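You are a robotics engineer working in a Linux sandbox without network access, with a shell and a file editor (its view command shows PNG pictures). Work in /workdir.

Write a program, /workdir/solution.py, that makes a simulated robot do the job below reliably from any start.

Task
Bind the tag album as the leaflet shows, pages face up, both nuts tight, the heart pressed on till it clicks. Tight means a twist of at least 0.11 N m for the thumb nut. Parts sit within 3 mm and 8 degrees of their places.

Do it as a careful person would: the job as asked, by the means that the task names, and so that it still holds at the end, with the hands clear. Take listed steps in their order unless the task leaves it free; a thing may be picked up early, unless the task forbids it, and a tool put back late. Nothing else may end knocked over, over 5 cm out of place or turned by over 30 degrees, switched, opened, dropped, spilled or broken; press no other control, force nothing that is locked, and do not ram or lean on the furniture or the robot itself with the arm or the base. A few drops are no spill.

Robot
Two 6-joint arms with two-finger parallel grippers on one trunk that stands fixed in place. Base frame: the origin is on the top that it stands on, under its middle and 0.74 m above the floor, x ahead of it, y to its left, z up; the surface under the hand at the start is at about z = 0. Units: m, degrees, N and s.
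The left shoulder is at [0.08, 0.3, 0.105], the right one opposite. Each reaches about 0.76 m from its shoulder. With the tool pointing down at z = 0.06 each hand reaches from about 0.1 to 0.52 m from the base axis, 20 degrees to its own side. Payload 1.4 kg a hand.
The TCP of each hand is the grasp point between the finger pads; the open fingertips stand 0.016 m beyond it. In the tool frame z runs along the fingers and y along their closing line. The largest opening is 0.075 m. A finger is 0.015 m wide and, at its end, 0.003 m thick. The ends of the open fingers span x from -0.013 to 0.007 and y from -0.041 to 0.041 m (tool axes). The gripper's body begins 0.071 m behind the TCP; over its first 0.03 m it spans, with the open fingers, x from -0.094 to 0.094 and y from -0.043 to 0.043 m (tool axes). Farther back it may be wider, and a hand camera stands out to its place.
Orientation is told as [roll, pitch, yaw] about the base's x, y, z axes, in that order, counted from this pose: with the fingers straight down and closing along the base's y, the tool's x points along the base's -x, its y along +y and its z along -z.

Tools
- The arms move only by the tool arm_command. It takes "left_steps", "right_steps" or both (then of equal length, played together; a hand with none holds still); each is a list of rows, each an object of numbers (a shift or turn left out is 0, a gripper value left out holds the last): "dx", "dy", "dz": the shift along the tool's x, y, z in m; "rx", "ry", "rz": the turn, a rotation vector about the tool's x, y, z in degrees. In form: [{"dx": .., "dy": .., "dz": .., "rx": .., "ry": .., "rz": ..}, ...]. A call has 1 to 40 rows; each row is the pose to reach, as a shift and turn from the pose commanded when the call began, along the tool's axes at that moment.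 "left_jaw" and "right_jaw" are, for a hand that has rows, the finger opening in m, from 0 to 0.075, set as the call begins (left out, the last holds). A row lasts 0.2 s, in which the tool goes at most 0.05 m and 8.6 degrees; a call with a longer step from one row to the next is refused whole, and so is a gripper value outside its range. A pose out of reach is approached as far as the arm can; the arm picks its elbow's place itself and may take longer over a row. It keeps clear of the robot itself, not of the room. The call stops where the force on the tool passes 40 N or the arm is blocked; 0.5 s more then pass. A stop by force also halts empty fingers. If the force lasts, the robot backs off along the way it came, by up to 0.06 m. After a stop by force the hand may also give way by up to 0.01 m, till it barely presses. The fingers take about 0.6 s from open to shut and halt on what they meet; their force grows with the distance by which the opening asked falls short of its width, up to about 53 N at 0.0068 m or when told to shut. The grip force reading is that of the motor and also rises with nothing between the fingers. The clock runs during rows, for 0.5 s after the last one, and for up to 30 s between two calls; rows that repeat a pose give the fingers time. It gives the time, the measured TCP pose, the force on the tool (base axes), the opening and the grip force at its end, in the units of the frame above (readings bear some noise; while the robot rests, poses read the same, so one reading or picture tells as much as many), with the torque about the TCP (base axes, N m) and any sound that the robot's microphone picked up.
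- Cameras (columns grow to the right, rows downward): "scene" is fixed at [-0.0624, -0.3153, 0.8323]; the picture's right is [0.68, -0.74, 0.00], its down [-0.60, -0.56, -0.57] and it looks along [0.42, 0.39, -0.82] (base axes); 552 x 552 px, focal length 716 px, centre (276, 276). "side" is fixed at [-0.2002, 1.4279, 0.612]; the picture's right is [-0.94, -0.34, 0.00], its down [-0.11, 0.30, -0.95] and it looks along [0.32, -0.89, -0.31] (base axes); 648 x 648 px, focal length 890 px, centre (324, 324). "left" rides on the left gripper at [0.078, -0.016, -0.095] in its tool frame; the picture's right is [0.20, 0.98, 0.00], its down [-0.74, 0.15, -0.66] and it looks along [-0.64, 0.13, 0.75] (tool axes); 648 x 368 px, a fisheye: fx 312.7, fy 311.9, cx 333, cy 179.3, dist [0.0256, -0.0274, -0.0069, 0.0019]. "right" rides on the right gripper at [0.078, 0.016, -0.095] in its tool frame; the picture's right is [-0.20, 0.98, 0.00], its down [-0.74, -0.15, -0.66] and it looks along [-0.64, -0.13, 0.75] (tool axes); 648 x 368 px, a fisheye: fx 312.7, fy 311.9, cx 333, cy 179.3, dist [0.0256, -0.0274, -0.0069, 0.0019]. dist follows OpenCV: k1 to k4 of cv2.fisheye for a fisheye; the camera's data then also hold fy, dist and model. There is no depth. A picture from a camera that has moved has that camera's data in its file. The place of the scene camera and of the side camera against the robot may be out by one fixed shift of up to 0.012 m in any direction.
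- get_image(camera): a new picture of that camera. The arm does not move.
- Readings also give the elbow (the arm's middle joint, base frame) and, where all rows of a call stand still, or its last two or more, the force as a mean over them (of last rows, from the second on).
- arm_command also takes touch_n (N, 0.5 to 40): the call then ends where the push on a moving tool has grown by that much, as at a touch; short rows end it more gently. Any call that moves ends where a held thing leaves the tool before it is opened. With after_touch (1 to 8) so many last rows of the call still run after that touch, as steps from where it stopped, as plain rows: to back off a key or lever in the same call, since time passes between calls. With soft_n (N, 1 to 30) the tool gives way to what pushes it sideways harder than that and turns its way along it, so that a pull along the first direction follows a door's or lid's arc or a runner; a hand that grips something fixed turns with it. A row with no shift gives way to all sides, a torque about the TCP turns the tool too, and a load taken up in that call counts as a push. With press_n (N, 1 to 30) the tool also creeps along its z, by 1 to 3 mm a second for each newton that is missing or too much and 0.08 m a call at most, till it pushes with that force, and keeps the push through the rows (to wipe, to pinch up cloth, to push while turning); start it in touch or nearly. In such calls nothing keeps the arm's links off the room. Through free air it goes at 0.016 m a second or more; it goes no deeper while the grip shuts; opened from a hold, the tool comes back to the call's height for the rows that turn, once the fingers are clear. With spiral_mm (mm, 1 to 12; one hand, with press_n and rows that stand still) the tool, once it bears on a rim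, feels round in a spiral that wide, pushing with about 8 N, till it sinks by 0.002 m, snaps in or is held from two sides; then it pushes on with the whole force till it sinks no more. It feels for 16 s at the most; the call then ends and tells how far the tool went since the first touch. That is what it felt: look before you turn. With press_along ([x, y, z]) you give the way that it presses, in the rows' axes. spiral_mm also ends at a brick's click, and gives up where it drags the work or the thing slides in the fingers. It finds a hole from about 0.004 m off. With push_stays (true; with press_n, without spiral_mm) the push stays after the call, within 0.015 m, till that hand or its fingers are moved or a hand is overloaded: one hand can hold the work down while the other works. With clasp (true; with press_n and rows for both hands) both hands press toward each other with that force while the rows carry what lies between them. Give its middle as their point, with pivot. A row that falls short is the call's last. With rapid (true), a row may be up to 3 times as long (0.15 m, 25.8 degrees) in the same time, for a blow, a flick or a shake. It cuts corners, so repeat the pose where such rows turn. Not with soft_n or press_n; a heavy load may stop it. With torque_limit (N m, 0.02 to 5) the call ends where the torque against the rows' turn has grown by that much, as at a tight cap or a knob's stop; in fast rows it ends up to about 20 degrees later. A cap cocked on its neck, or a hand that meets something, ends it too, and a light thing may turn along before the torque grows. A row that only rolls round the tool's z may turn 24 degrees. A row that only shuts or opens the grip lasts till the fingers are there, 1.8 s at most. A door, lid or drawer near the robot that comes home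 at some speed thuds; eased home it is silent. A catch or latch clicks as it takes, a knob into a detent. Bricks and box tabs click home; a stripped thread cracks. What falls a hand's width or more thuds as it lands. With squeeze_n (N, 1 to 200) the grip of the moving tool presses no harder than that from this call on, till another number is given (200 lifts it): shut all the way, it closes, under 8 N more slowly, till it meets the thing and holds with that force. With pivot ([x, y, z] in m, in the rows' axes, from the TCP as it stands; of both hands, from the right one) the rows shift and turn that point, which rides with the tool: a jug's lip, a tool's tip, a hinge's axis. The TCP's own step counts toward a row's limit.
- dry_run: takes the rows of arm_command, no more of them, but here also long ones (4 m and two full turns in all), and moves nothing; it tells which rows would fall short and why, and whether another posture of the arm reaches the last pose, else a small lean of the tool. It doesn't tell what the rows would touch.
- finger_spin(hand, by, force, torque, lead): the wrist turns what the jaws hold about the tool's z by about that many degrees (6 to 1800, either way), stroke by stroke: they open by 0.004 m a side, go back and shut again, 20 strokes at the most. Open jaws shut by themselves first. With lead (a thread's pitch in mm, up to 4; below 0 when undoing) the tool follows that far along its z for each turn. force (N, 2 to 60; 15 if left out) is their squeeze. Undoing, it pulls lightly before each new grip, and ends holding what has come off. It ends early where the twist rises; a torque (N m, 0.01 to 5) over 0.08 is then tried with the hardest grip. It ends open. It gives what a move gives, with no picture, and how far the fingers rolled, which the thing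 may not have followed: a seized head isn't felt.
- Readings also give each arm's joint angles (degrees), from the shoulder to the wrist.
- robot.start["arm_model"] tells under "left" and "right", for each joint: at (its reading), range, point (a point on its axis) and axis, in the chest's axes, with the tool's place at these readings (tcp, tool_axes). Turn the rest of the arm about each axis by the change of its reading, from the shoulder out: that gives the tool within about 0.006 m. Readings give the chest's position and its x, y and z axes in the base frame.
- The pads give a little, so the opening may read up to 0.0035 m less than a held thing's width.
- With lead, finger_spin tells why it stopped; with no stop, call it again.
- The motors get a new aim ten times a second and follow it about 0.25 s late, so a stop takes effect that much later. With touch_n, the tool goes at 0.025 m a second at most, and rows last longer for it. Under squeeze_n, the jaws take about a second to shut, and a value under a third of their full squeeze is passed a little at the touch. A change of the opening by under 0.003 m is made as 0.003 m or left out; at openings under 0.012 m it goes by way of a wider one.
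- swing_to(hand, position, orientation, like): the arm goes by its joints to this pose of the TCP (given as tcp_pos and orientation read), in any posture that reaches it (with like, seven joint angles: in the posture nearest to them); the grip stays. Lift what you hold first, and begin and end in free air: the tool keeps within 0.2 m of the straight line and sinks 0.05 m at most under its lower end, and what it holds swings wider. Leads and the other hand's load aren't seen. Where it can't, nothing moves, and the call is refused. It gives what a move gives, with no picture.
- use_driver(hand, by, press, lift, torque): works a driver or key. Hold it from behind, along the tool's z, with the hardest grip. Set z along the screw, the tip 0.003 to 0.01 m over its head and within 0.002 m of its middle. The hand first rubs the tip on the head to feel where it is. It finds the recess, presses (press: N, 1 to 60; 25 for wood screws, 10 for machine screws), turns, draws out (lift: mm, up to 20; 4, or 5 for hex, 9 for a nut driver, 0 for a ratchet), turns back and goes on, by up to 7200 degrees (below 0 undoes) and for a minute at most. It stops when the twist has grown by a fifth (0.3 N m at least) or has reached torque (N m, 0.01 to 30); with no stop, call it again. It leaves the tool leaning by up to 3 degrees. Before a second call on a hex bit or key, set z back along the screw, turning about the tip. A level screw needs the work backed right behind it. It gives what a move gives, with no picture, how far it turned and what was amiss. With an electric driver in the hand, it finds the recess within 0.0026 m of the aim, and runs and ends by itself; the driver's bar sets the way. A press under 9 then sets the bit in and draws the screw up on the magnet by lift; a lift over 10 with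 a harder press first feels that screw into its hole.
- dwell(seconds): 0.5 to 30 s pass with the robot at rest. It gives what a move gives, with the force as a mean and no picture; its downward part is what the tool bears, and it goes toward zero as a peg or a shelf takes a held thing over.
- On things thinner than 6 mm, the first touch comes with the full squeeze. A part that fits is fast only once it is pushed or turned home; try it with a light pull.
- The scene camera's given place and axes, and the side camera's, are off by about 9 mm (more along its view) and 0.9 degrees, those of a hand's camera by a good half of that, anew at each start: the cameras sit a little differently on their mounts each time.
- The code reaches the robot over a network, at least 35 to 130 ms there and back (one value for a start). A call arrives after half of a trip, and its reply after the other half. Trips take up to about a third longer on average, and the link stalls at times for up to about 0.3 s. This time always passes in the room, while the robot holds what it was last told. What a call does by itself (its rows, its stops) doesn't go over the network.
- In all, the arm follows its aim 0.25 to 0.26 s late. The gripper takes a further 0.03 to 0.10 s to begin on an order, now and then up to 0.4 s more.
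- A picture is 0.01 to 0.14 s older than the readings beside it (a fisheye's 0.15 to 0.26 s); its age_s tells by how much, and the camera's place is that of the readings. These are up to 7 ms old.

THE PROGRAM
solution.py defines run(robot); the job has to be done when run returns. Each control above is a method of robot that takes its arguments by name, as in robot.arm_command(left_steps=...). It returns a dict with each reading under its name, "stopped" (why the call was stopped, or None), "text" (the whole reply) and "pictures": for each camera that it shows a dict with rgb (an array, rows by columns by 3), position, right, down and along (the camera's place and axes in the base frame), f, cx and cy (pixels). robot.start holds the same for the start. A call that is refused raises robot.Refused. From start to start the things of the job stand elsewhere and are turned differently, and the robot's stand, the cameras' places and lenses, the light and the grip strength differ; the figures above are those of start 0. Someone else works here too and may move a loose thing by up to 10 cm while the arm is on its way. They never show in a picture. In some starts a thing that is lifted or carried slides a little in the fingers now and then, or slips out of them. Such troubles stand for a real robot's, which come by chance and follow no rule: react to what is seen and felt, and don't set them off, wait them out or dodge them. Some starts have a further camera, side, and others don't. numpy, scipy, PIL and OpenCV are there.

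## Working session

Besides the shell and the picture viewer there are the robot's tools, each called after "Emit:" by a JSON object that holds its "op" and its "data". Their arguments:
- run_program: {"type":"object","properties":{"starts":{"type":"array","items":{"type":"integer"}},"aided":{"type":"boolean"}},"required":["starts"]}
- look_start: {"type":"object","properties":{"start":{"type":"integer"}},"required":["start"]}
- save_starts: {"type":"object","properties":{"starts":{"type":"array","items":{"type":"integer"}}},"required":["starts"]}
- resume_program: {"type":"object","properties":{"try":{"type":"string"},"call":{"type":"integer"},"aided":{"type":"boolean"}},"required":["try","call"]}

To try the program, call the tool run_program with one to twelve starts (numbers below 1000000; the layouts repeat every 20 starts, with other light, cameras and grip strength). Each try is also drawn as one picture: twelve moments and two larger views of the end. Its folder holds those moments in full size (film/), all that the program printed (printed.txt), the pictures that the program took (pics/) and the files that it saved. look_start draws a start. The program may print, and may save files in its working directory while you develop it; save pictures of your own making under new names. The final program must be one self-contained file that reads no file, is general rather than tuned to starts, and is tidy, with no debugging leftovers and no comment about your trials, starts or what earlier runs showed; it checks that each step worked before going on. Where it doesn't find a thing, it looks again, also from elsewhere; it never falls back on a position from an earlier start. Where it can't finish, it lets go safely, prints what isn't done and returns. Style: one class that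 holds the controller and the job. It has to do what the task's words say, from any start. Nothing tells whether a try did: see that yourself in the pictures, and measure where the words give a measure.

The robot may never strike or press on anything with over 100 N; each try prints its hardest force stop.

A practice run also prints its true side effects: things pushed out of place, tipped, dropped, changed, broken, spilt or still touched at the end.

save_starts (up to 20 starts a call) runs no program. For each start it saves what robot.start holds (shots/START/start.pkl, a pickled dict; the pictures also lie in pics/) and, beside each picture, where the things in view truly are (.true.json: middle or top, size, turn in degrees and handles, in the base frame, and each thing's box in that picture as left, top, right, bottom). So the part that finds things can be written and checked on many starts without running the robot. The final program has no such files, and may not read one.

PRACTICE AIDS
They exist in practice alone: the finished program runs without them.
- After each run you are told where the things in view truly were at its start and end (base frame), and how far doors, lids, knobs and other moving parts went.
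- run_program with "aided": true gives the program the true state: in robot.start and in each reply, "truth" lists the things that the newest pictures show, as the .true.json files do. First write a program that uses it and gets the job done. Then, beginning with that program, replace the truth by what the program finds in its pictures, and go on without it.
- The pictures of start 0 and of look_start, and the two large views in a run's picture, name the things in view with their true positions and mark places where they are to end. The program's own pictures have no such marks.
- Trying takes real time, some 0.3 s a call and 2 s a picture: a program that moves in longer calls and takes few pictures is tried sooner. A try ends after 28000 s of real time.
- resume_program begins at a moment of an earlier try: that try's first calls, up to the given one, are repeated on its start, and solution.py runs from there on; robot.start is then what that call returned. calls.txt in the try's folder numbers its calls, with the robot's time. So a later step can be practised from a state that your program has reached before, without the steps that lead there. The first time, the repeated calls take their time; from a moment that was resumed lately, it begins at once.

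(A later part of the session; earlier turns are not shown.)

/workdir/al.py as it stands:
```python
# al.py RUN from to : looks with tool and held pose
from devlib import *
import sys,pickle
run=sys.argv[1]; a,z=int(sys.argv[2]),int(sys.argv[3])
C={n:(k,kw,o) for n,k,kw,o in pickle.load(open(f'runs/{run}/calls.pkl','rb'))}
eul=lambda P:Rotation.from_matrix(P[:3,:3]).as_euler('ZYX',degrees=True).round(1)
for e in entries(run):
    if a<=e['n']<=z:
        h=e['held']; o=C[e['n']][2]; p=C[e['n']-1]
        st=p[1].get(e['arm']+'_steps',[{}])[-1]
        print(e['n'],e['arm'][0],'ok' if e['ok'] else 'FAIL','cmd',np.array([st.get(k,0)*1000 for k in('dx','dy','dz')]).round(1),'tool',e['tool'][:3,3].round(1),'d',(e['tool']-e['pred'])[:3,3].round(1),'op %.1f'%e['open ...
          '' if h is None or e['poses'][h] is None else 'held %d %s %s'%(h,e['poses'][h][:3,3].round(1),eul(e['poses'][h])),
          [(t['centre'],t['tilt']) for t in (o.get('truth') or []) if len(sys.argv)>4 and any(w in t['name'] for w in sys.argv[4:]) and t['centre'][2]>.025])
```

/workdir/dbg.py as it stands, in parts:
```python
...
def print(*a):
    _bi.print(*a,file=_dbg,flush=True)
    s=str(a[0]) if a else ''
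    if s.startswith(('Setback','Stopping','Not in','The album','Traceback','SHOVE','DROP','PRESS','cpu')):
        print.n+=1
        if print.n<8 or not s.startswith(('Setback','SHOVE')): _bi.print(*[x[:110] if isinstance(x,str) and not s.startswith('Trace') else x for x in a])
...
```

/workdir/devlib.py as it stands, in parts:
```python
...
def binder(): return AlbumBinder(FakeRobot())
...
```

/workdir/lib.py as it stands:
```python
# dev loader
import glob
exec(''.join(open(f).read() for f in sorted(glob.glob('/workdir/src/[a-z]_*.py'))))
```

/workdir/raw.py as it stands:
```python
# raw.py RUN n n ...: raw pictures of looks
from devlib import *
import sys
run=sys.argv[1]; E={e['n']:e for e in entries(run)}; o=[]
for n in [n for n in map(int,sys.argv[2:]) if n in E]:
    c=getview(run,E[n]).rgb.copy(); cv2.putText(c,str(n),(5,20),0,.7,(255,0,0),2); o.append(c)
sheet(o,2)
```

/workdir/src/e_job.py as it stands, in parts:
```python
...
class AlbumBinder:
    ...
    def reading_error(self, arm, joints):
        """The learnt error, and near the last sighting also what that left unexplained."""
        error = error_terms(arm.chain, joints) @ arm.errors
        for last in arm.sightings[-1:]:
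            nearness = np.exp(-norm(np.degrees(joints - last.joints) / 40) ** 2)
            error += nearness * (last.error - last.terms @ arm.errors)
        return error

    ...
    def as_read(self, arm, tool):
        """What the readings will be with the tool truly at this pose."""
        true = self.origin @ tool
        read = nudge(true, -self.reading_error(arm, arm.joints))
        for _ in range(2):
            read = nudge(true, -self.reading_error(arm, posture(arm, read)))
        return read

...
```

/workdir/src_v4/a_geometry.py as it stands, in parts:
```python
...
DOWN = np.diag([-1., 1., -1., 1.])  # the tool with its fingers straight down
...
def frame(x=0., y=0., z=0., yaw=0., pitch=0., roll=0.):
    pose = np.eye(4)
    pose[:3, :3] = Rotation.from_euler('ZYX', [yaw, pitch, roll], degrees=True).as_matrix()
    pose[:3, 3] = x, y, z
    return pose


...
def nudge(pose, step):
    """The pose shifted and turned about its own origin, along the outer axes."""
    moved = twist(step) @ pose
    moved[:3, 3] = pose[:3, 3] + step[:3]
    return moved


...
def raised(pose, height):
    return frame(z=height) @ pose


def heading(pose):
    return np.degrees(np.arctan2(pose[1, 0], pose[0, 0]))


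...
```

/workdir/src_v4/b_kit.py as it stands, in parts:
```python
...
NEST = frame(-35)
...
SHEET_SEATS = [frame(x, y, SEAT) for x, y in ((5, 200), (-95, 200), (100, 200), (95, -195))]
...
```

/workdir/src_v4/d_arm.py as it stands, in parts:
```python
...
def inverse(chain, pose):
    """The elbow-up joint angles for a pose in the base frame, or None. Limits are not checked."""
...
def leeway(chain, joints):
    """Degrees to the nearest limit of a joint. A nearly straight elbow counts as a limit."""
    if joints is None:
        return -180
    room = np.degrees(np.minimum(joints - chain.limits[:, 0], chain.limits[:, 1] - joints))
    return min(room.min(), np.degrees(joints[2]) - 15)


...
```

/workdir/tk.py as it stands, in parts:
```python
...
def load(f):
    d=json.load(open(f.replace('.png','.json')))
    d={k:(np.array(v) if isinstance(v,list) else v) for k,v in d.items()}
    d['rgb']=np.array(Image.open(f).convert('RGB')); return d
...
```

```bash
cd /workdir; grep -A14 "== front" runs/041_start34/debug.txt | cut -c1-170; echo; grep -A14 "== front" runs/041_start31/debug.txt | cut -c1-170; echo; grep -A16 "== heart" runs/041_start26/debug.txt | cut -c1-170; echo;  grep -A26 "== front" runs/041_start33/debug.txt | cut -c1-170; grep -h -B1 "left the tool" runs/041*/debug.txt | grep TAKE
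```

```text
== front cover call 228 t 556
TAKE 232 front cover right 72 [-0.  32.3 15.8] [ 90. -24.   0.] ()
  held: opening 55.4 grip [ 0.3 33.2 16.5] [ 90. -20.   0.]
Setback: a place is out of reach [241].
LAYBY 241 front cover [  95. -195.    8.] 0.0
   [243 arm_command] stopped in row 5 (right hand): the force on the tool changed by as much as was asked; the commanded pose now lies on the row's line, as far along as 
TAKE 250 front cover right 72 [-0.  32.3 15.8] [ 90. -24.   0.] ()
Setback: a place is out of reach [257].
LAYBY 257 front cover [  95. -195.    8.] 0.0
   [259 arm_command] stopped in row 2 (right hand): the force on the tool changed by as much as was asked; the commanded pose now lies on the row's line, as far along as 
TAKE 266 front cover right 72 [-0.  32.3 15.8] [ 90. -24.   0.] ()
Setback: a place is out of reach [275].
LAYBY 275 front cover [  95. -195.    8.] 0.0
TAKE 284 front cover right 72 [-0.  32.3 15.8] [ 90. -24.   0.] ()
Setback: a place is out of reach [298].

== front cover call 238 t 570
TAKE 241 front cover right 72 [-0.  32.3 15.8] [ 90. -24.   0.] ()
  held: opening 55.4 grip [ 0.4 33.8 18.3] [ 90. -24.   1.]
Setback: a place is out of reach [262].
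LAYBY 262 front cover [  95. -195.    8.] 0.0
   [264 arm_command] stopped in row 9 (right hand): the force on the tool changed by as much as was asked; the commanded pose now lies on the row's line, as far along as 
Setback: a place is out of reach [265].
TAKE 269 front cover left 72 [-0.  0. 15.] [-90.   0.   0.] ()
== thumb nut call 289 t 692
  search 291 thumb nut (array([47.09, 98.28,  0.  ]), 0, 0)
TAKE 296 thumb nut left 36 [-0. -0. 20.] [-120.    0.    0.] ()
  stroke 400 left 31 z 32.9 free 0.07 [0.11 0.21]
  stroke 414 left 31 z 32.1 free 0.07 [0.15 0.1  0.12]
  stroke 423 left 31 z 32.1 free 0.07 [0.11 0.12 0.14]
  stroke 432 left 31 z 31.9 free 0.07 [0.28 0.23 0.36]

== heart call 581 t 1344
  search 583 heart (array([122.75, -14.08,   4.46]), -142, 4)
SHOVE 600 heart
  after 608
Setback: the heart is out of reach [608].
  search 610 heart (array([130.16, -37.11,   7.82]), -132, 1)
TAKE 616 heart right 44 [ 1.9 -0.  18.9] [180.  13.   0.] ()
Setback: a place is out of reach [628].
LAYBY 628 heart [ 45.  -85.    5.3] -45.00000000000001
   [630 arm_command] stopped in row 6 (right hand): the force on the tool changed by as much as was asked; the commanded pose now lies on the row's line, as far along as 
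Setback: a place is out of reach [631].
TAKE 642 heart right 44 [ 5. -0. 19.] [180.   0.   0.] ()
LAYBY 655 heart [ 45.  -85.    5.3] -89.99999999999999
TAKE 662 heart right 44 [ 5. -0. 19.] [-0.  0.  0.] ()
   [689 arm_command] None | right joints allow a turn about the tool's z of: [80.0, -160.0] / heard: snap
The album is bound.
cpu 90.250457394 t 1563.9

== front cover call 241 t 613
TAKE 243 front cover right 72 [-0.  17.1 15.8] [ 90. -12.   0.] ()
Setback: the front cover does not go into its place [298].
LAYBY 298 front cover [  95. -195.    8.] 0.0
TAKE 306 front cover right 72 [-0.  17.1 15.8] [ 90. -12.   0.] ()
Setback: the front cover does not go into its place [343].
LAYBY 343 front cover [  95. -195.    8.] 0.0
   [345 arm_command] stopped in row 8 (right hand): the force on the tool changed by as much as was asked; the commanded pose now lies on the row's line, as far along as 
TAKE 351 front cover right 72 [-0.  17.1 15.8] [ 90. -12.   0.] ()
Setback: the front cover does not go into its place [405].
LAYBY 405 front cover [  95. -195.    8.] 0.0
TAKE 412 front cover right 72 [-0.  17.1 15.8] [ 90. -12.   0.] ()
Setback: the front cover does not go into its place [461].
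LAYBY 461 front cover [  95. -195.    8.] 0.0
TAKE 468 front cover right 72 [ 0.  17.1 15.8] [ 90. -12.   0.] ()
Setback: the front cover does not go into its place [517].
LAYBY 517 front cover [  95. -195.    8.] 0.0
TAKE 524 front cover right 72 [ 0.  17.1 15.8] [ 90. -12.   0.] ()
Setback: the front cover does not go into its place [571].
LAYBY 571 front cover [  95. -195.    8.] 0.0
TAKE 578 front cover right 72 [-0.  17.1 15.8] [ 90. -12.   0.] ()
Setback: the front cover does not go into its place [615].
LAYBY 615 front cover [  95. -195.    8.] 0.0
TAKE 622 front cover right 72 [ 0.  17.1 15.8] [ 90. -12.   0.] ()
Setback: the front cover does not go into its place [683].
LAYBY 683 front cover [  95. -195.    8.] 0.0
TAKE 691 front cover right 72 [-0.  17.1 15.8] [ 90. -12.   0.] ()
TAKE 132 blue page left 72 [ 0.  38.  17.6] [90.  0.  0.] ()
TAKE 307 front cover right 72 [-0.  32.3 15.8] [ 90. -24.   0.] ()
```

```bash
cd /workdir; python al.py 041_start34 228 262 | cut -c1-200; echo; python al.py 041_start33 250 300 | cut -c1-200
```

```text
228 l ok cmd [-17.2   1.8 -30.7] tool [-17.4   6.5  82.1] d [0.  0.2 0.2] op 28.2  []
234 r ok cmd [-76.6 380.3 124.6] tool [  94.3 -167.7   47.9] d [ 0. -5. -1.] op 72.1  []
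236 r ok cmd [ 5.4 -1.1 23.9] tool [  94.6 -161.8   22.9] d [-0.4  0.5  0.1] op 72.1  []
238 r ok cmd [ 0.4 -0.4 -0.6] tool [  94.4 -163.    23.6] d [-0.3  0.3  0.1] op 72.1  []
241 r ok cmd [ -9.5   0.4 -20.4] tool [  94.9 -163.3   44.9] d [ 0.6 -0.2  0.1] op 55.4 held 12 [  94.7 -195.3   26.3] [ 0.1 -0.1  3.7] []
246 r ok cmd [-13.2   0.4 -34.5] tool [  96.8 -161.1   69.2] d [ 0.3 -0.3 -0.2] op 68.3  []
252 r ok cmd [-76.5 384.6 123.4] tool [  96.3 -163.9   49. ] d [ 0.  -0.1  0.2] op 72.4  []
254 r ok cmd [10.2 -0.3 23. ] tool [  95.  -163.5   22.7] d [-0.   0.2 -0.3] op 72.4  []
257 r ok cmd [ -9.3   0.4 -21. ] tool [  94.9 -163.    44.1] d [-0.4  0.5 -0. ] op 55.4 held 12 [  94.5 -195.1   27.8] [-0.2 -0.3  0.1] []
262 r ok cmd [-15.6   1.6 -31.7] tool [  96.3 -162.8   75.6] d [ 0.8 -0.8  0.3] op 68.3  []

252 r ok cmd [ -4.5   0.3 -20.5] tool [  95.6 -179.6   41. ] d [-0.  -0.5 -0.1] op 55.1 held 12 [  95.3 -196.2   26.2] [-0.6 -0.5 -0.1] []
254 r ok cmd [-191.6  130.9   20.7] tool [-36.1  14.9  66.8] d [-1.9 -1.5 -0.2] op 55.1 held 12 [-36.1  -1.5  51.8] [ 0.1 -0.7  0.4] []
256 r ok cmd [ 0.9 -1.8 12.1] tool [-35.3  15.8  54.6] d [-0.  -0.2 -0.3] op 55.1 held 12 [-35.5  -0.8  39.8] [-0.1 -0.2 -0.2] []
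258 r ok cmd [-0.5 -0.2 -0.1] tool [-35.5  16.6  53.6] d [-0.3 -0.2 -0.1] op 55.1 held 12 [-35.7   0.1  38.6] [0.  0.1 0.1] []
260 r ok cmd [-0.2 -0.5 -0.5] tool [-34.2  16.8  55.8] d [ 1.  -0.8  0.5] op 55.1 held 12 [-34.4   0.3  40.8] [-0.  -0.3  0.1] []
262 r ok cmd [-0.1  0.7  0.9] tool [-35.3  17.5  55. ] d [-0.7  0.5 -0.3] op 55.1 held 12 [-35.6   1.   40.1] [-0.1  0.2  0. ] []
264 r ok cmd [ 0.7 -0.6 -0.1] tool [-34.4  15.8  54. ] d [-0.   0.  -0.1] op 55.1 held 12 [-34.6  -0.7  39.1] [ 0.1 -0.1 -0.2] []
266 r ok cmd [-0.4  0.2 -0.3] tool [-35.5  15.8  54.4] d [ 0.1  0.1 -0.1] op 55.1 held 12 [-35.7  -0.8  39.6] [ 0.1  0.2 -0.2] []
268 r ok cmd [-0.4 -0.3 -0. ] tool [-35.   17.6  55. ] d [-0.5  0.3  0.2] op 55.1 held 12 [-35.2   1.1  40.1] [0.  0.  0.1] []
270 r ok cmd [ 0.7 -0.4  0.1] tool [-34.5  16.3  54.5] d [ 0.1 -0.3 -0.1] op 55.1 held 12 [-34.7  -0.2  39.5] [-0.1 -0.1  0. ] []
272 r ok cmd [ 1.2 -0.2  6.9] tool [-33.8  17.2  52.4] d [-0.1  0.1  0.5] op 55.1 held 12 [-33.8   0.8  37.4] [ 0.  -0.6  0.3] []
275 r ok cmd [1.5 0.7 3.5] tool [-34.4  16.6  55.3] d [ 0.3 -0.2 -0.5] op 55.1 held 12 [-34.6   0.2  40.3] [0.1 0.  0.1] []
277 r ok cmd [ 1.5 -0.   7.2] tool [-34.2  17.5  52.5] d [-0.2  0.2  0.1] op 55.1 held 12 [-34.2   1.1  37.5] [ 0.  -0.6  0.3] []
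280 r ok cmd [1.5 0.6 3.7] tool [-35.4  16.3  54.2] d [ 0.3 -0.1  0. ] op 55.1 held 12 [-35.7  -0.2  39.4] [-0.   0.3 -0.1] []
282 r ok cmd [-0.2 -0.1 -0.1] tool [-34.1  16.   54.4] d [ 0.3 -0.3 -0. ] op 55.1 held 12 [-34.3  -0.5  39.6] [-0.  -0.  -0.2] []
284 r ok cmd [-0.3  0.5  0. ] tool [-34.1  16.9  53.2] d [-0.1  0.2 -0.2] op 55.1 held 12 [-34.3   0.4  38.4] [-0.  -0.1 -0. ] []
286 r ok cmd [ 0.2  0.3 -0.8] tool [-35.3  15.7  55.4] d [ 0.2 -0.3  0. ] op 55.1 held 12 [-35.5  -0.8  40.5] [0.1 0.2 0.1] []
288 r ok cmd [-0.5 -0.2  0.5] tool [-34.9  17.2  52.7] d [-0.2  0.1 -0.2] op 55.1 held 12 [-35.1   0.8  37.8] [ 0.  -0.1  0.1] []
290 r ok cmd [ 0.2 -0.1 -1.1] tool [-34.7  16.5  53.9] d [ 0.1  0.1 -0. ] op 55.1 held 12 [-34.9   0.   39. ] [-0.1  0.1 -0. ] []
292 r ok cmd [ 1.5 -0.3  6.6] tool [-34.3  16.9  52.5] d [-0.6  0.1  0.3] op 55.1 held 12 [-34.4   0.5  37.5] [ 0.1 -0.4  0.3] []
295 r ok cmd [1. 0. 4.] tool [-34.3  16.7  55.5] d [0.  0.1 0. ] op 55.1 held 12 [-34.6   0.3  40.6] [ 0.1  0.1 -0. ] []
297 r ok cmd [ 1.8 -0.1  7.5] tool [-34.   17.5  52.4] d [-0.2  0.1  0.2] op 55.1 held 12 [-34.1   1.2  37.5] [ 0.  -0.4  0.2] []
```

```bash
cd /workdir; cat > v6.py <<'EOF'
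from devlib import *
import sys
b=binder(); b.__dict__.update(pickle.load(open('runs/041_start34/state.pkl','rb')))
arm=b.arms[1]; g=b.cover.grips
grip=[x for x in g if abs(x[1,3]-32.3)<.3 and abs(heading(x@DOWN)-90)<2][0]
for name,P in (('start',SHEET_SEATS[3]),('end',NEST@frame(z=28))):
    for up in (0,10,22,25,35,45):
        true=b.origin@raised(P@grip,up); read=nudge(true,-b.reading_error(arm,arm.sightings[-1].joints)); J=inverse(arm.chain,read)
        try: r=b.as_read(arm,raised(P@grip,up)); J2=inverse(arm.chain,r)
        except Setback: J2=None
        print(name,up,read[:3,3].round(),None if J is None else np.degrees(J).round(),round(leeway(arm.chain,J),1),None if J2 is None else np.degrees(J2).round())
print(np.degrees(arm.chain.limits).round().T)
EOF
python v6.py; rm -f v/a.png; python raw.py 041_start26 583 610 && echo ok; grep -n "heart" runs/041_start26/debug.txt | head -3
```

```text
start 0 [466. -44.  36.] [ 29.  44.  65.  60.  67. -58.] 27.6 [ 29.  44.  64.  60.  67. -58.]
start 10 [466. -44.  46.] [ 29.  43.  63.  63.  67. -58.] 25.5 [ 29.  44.  62.  63.  67. -58.]
start 22 [466. -44.  58.] [ 29.  43.  60.  65.  67. -58.] 22.8 [ 29.  43.  60.  65.  67. -58.]
start 25 [466. -44.  61.] [ 29.  43.  59.  66.  67. -58.] 22.1 [ 29.  43.  59.  66.  67. -58.]
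start 35 [466. -44.  71.] [ 29.  44.  57.  68.  67. -58.] 19.7 [ 29.  44.  57.  68.  67. -58.]
start 45 [466. -44.  81.] [ 29.  44.  54.  71.  67. -58.] 17.2 [ 29.  44.  54.  71.  67. -58.]
end 0 [349. 159.  56.] [ 55.  58.  34.  67.  75. -31.] 18.8 [ 56.  53.  43.  64.  75. -31.]
end 10 [349. 159.  66.] [ 55.  60.  28.  71.  75. -31.] 13.2 None
end 22 [349. 159.  78.] None -180 None
end 25 [349. 159.  81.] None -180 None
end 35 [349. 159.  91.] None -180 None
end 45 [349. 159. 101.] None -180 None
[[-148.  -88.    2.  -88.    2. -118.]
 [ 173.  118.  175.   88.  178.  118.]]
ok
3:  search 5 heart (array([117.58, -20.27,   5.54]), 70, 4)
34:== heart call 581 t 1344
35:  search 583 heart (array([122.75, -14.08,   4.46]), -142, 4)
```

View /workdir/v/a.png

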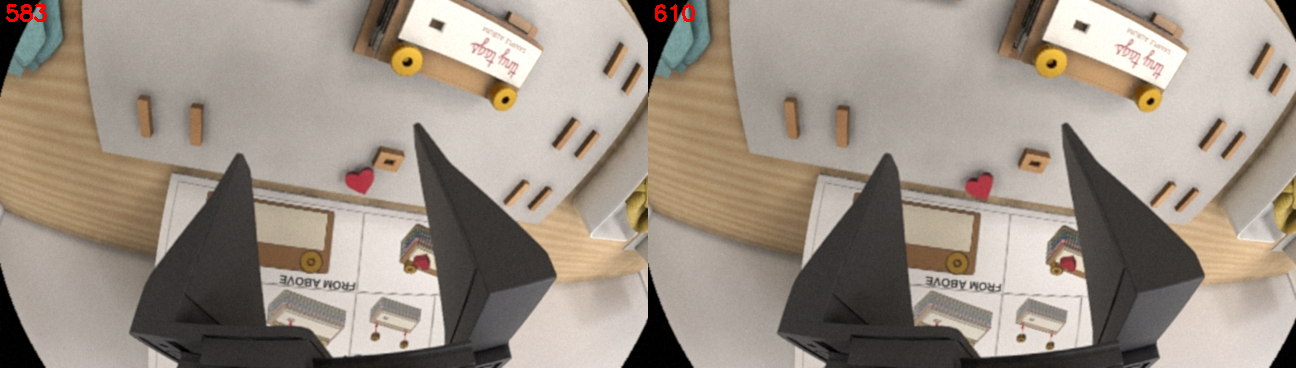

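```bash
cd /workdir; ls; wc -l src/*.py; cat mk.sh; cat ed.py
```

```text
__pycache__
al.py
ba.py
ba2.py
ba3.py
cal.pkl
dbg.py
devlib.py
ed.py
evs.py
ex1.py
ex10.py
ex11.py
ex12.py
ex13.py
ex2.py
ex3.py
ex4.py
ex5.py
ex6.py
ex7.py
ex8.py
ex9.py
fing.pkl
fing2.pkl
g.json
kin.py
lib.py
lw.py
mk.sh
mkset.py
mont.py
mv.py
nutlog.py
pics
raw.py
rp.py
rs.py
rs2.py
runs
sb.py
sb2.py
set.pkl
sh.py
shots
show.py
show2.py
slides.py
solution.py
src
src_v1
src_v2
src_v3
src_v4
st.sh
st2.sh
start0
t1.py
t10.py
t11.py
t12.py
t2.py
t3.py
t4.py
t5.py
t6.py
t7.py
t8.py
t9.py
tk.py
ts.py
u1.py
u10.py
u11.py
u12.py
u2.py
u3.py
u4.py
u5.py
u6.py
u7.py
u8.py
u9.py
v
v1.py
v2.py
v3.py
v4.py
v5.py
v6.py
vis0.py
   72 src/a_geometry.py
  123 src/b_kit.py
  391 src/c_vision.py
   68 src/d_arm.py
  943 src/e_job.py
    4 src/f_run.py
 1601 total
#!/bin/bash
# mk.sh [extra]: builds solution.py
cd /workdir
if [ -z "$1" ]; then cat src/[a-z]_*.py > solution.py; else cat src/[a-z]_*.py dbg.py "$@" > solution.py; fi
python -m py_compile solution.py && wc -l solution.py
def sub(a,b,f='/workdir/src/e_job.py'):
    s=open(f).read(); assert s.count(a)==1,(s.count(a),a); open(f,'w').write(s.replace(a,b))
def method(name,text,f='/workdir/src/e_job.py'):
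    import re
    s=open(f).read(); m=re.search(r'^    def %s\(.*?(?=^    def |^    # ----|^    @static|^\S|\Z)'%name,s,re.S|re.M); assert m,name
    open(f,'w').write(s[:m.start()]+(text.strip('\n')+'\n\n' if text.strip() else '')+s[m.end():])
def func(name,text,f):
    import re
    s=open(f).read(); m=re.search(r'^def %s\(.*?(?=^def |^# ---|^class |^[A-Z_]+ = |\Z)'%name,s,re.S|re.M); assert m,name
    open(f,'w').write(s[:m.start()]+(text.strip('\n')+'\n\n\n' if text.strip() else '')+s[m.end():])
```

```bash
cd /workdir; cat src/a_geometry.py src/b_kit.py
```

```text
"""Binds the tag album.

Lengths are in mm. Poses are 4 x 4 matrices in the kit board's frame, whose
origin is the middle of its top, unless a name says otherwise. Every picture of
a hand camera is matched with a drawn model of the kit. That tells where the
hand truly is, where the parts lie and how a held part sits in the fingers.
"""
from itertools import groupby, islice, product
from types import SimpleNamespace as Record

import cv2
import numpy as np
from numpy.linalg import inv, norm
from scipy.optimize import linprog
from scipy.spatial.transform import Rotation

# ------------------------------------------------------------------ geometry

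DOWN = np.diag([-1., 1., -1., 1.])  # the tool with its fingers straight down


def twist(step):
    """The pose that has this shift and rotation vector."""
    pose = np.eye(4)
    pose[:3, :3] = cv2.Rodrigues(np.array(step[3:], float))[0]
    pose[:3, 3] = step[:3]
    return pose


def untwist(pose):
    return np.r_[pose[:3, 3], Rotation.from_matrix(pose[:3, :3]).as_rotvec()]


def frame(x=0., y=0., z=0., yaw=0., pitch=0., roll=0.):
    pose = np.eye(4)
    pose[:3, :3] = Rotation.from_euler('ZYX', [yaw, pitch, roll], degrees=True).as_matrix()
    pose[:3, 3] = x, y, z
    return pose


def apply(pose, points):
    return np.asarray(points) @ pose[:3, :3].T + pose[:3, 3]


def nudge(pose, step):
    """The pose shifted and turned about its own origin, along the outer axes."""
    moved = twist(step) @ pose
    moved[:3, 3] = pose[:3, 3] + step[:3]
    return moved


def gap(pose, goal):
    """The step that nudges the pose to the goal."""
    return np.r_[goal[:3, 3] - pose[:3, 3], untwist(goal @ inv(pose))[3:]]


def raised(pose, height):
    return frame(z=height) @ pose


def heading(pose):
    return np.degrees(np.arctan2(pose[1, 0], pose[0, 0]))


def tilt(pose):
    return np.degrees(np.arccos(np.clip(abs(pose[2, 2]), 0, 1)))


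def sigma(shift, rise, lean, turn):
    """Uncertainty of a pose: sideways and up in mm, in tilt and in heading in degrees."""
    return np.r_[shift, shift, rise, np.radians([lean, lean, turn])]


# ------------------------------------------------------------------- the kit

GREY, DESK, WOOD, KRAFT = (175, 177, 173), (190, 165, 120), (180, 140, 100), (165, 128, 88)
CREAM, WHITE, DARK, BRASS = (228, 228, 218), (222, 225, 228), (45, 42, 42), (150, 112, 28)
ROSE, NAVY, LEAF, RED = (165, 65, 95), (58, 72, 122), (70, 128, 92), (165, 50, 65)
PAGES = dict(  # colour and tags, in the leaflet's order
    green=((80, 148, 102), (('heart', ROSE), ('disc', NAVY), ('card', LEAF))),
    blue=((75, 118, 185), (('heart', LEAF), ('disc', ROSE), ('card', NAVY))),
    pink=((232, 165, 188), (('card', NAVY), ('heart', LEAF), ('disc', ROSE))))
NEST = frame(-35)
SEAT = 8.  # height of the rails and bars on which the flat parts wait
STRIP_SEATS = [frame(-65, -115 - 46 * k, SEAT, 90) for k in range(4)]
SHEET_SEATS = [frame(x, y, SEAT) for x, y in ((5, 200), (-95, 200), (100, 200), (95, -195))]
SHEET, STRIP, COVER_LABEL = 3., 4., 5.8  # thicknesses
POSTS = np.array([[19., 40., 0.], [19., -40., 0.]])
POST_TOP = 37.2
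LEDGE = 30.  # where the thread ends on the posts; holes that are off centre catch there
STACK_TOP = 30.5  # where the nuts bear on the front cover
SLOT = (-8.5, -30.9)
NUT_HEIGHT = 12.
HEART_HEIGHT, PEG = 9., 5.
HEART_REST = frame(z=5.3, pitch=26)  # a loose heart leans on its peg and its lobes


def line(start, end, count):
    return np.linspace(start, end, count, endpoint=False)


def arc(x, y, radius, start, end, count):
    angle = np.radians(line(start, end, count))
    return np.c_[x + radius * np.cos(angle), y + radius * np.sin(angle)]


def lift(outline, z):
    return np.c_[outline, np.full(len(outline), z)]


def put(outline, x, y, yaw=0):
    return apply(frame(x, y, 0, yaw), lift(outline, 0))[:, :2]


def disc(radius, count=16):
    return arc(0, 0, radius, 0, 360, count)


def box(length, width, corner=0, step=3.2):
    sides = []
    for k, (a, b) in enumerate([(length / 2, width / 2), (width / 2, length / 2)] * 2):
        side = line((a, corner - b), (a, b - corner), max(2, round(2 * (b - corner) / step)))
        if corner:
            side = np.vstack([side, arc(a - corner, b - corner, corner, 0, 90, 3)])
        sides.append(put(side, 0, 0, 90 * k))
    return np.vstack(sides)


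def heart(x, y, radius, tip):
    """Two round lobes at (x, +-y), and their tangents to a tip on the -x side."""
    start = -np.degrees(np.arcsin(y / radius))
    end = 360 + np.degrees(np.arctan2(-y, -tip - x) - np.arccos(radius / np.hypot(x + tip, y)))
    half = np.vstack([arc(x, y, radius, start, end, 11), np.linspace(arc(x, y, radius, end, end, 1)[0], (-tip, 0), 8)])
    return np.vstack([half, half[-2:0:-1] * [1, -1]])


def prism(outline, low, high, colour, marks=(), weight=.7, shade=.62, shiny=False):
    """An upright prism with flat marks on its top. The weight says how far its edges are trusted."""
    return Record(outline=outline, low=low, high=high, colour=np.array(colour, float),
                  marks=marks, weight=weight, shade=shade, shiny=shiny)


def holes(x):
    return [(put(disc(3.5), x, y), DARK) for y in POSTS[:, 1]]


def sheet_shape(colour, label_height, marks, pierced=True):
    return [prism(box(56, 112, 3), 0, SHEET, colour, holes(POSTS[0, 0]) if pierced else (), .5),
            prism(put(box(33, 100), -8.5, 0), SHEET, SHEET + label_height, CREAM, marks)]


def tag_marks(tags):
    outlines = dict(disc=disc(13.55, 28), card=box(24.1, 28.15, 5.8), heart=heart(5, 7.27, 7.53, 12.6))
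    return [(put(outlines[kind], -8.45, y, yaw), colour)
            for (kind, colour), y, yaw in zip(tags, (32, 0, -32), (-6, 1, 8))]


def board_shape():
    return [prism(box(300, 560, step=8), -11, 0, GREY, weight=.5)]


def fittings_shape():
    rails = [put(box(7.8, 170), x, -184) for x in (-33, -97)]
    bars = [put(box(39.3, 10), seat[0, 3] - 2, seat[1, 3] + y) for seat, y in product(SHEET_SEATS, (24, -24))]
    socket = prism(put(box(20.5, 24), 90, 0), 0, 8.4, WOOD, [(put(box(6.2, 9.6), 90, 0), DARK)], .5)
    return [prism(outline, 0, SEAT, WOOD, weight=.5) for outline in rails + bars] + [socket]


def nest_shape():
    ends = [put(box(73.1, 7.8), 0, y) for y in (60.55, -60.55)]
    sides = [put(box(7.8, 22.5), x, y) for x, y in product((32.65, -32.65), (45.4, -45.4))]
    return [prism(wall, 0, 5.8, WOOD, weight=.5) for wall in ends + sides]


def posts_shape():
    """In short lengths, so that the parts on them are drawn in between."""
    levels = np.linspace(SHEET, POST_TOP - 1.8, 12)
    lengths = [(2.92, low, high) for low, high in zip(levels, levels[1:])] + [(2.35, POST_TOP - .5, POST_TOP - .2)]
    return [prism(put(disc(radius, 20), x, y), low, high, BRASS, shade=.9)
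            for (x, y, _), (radius, low, high) in product(POSTS, lengths)]


def strip_shape():
    return [prism(box(16.15, 112, 3), 0, STRIP, WHITE, holes(0))]


def nut_shape():
    return [prism(disc(10.05, 28), 3, NUT_HEIGHT - .6, BRASS, weight=1, shade=.95, shiny=True),
            prism(disc(9.05, 28), NUT_HEIGHT - .6, NUT_HEIGHT, np.multiply(BRASS, .8), [(disc(3.07), DARK)], 1.2, 1.25, True)]


def heart_shape():
    return [prism(box(4, 7), -PEG, 0, np.multiply(RED, .6), weight=0),
            prism(heart(4.9, 6.94, 7.23, 12), 0, HEART_HEIGHT, RED, weight=1, shiny=True)]
```

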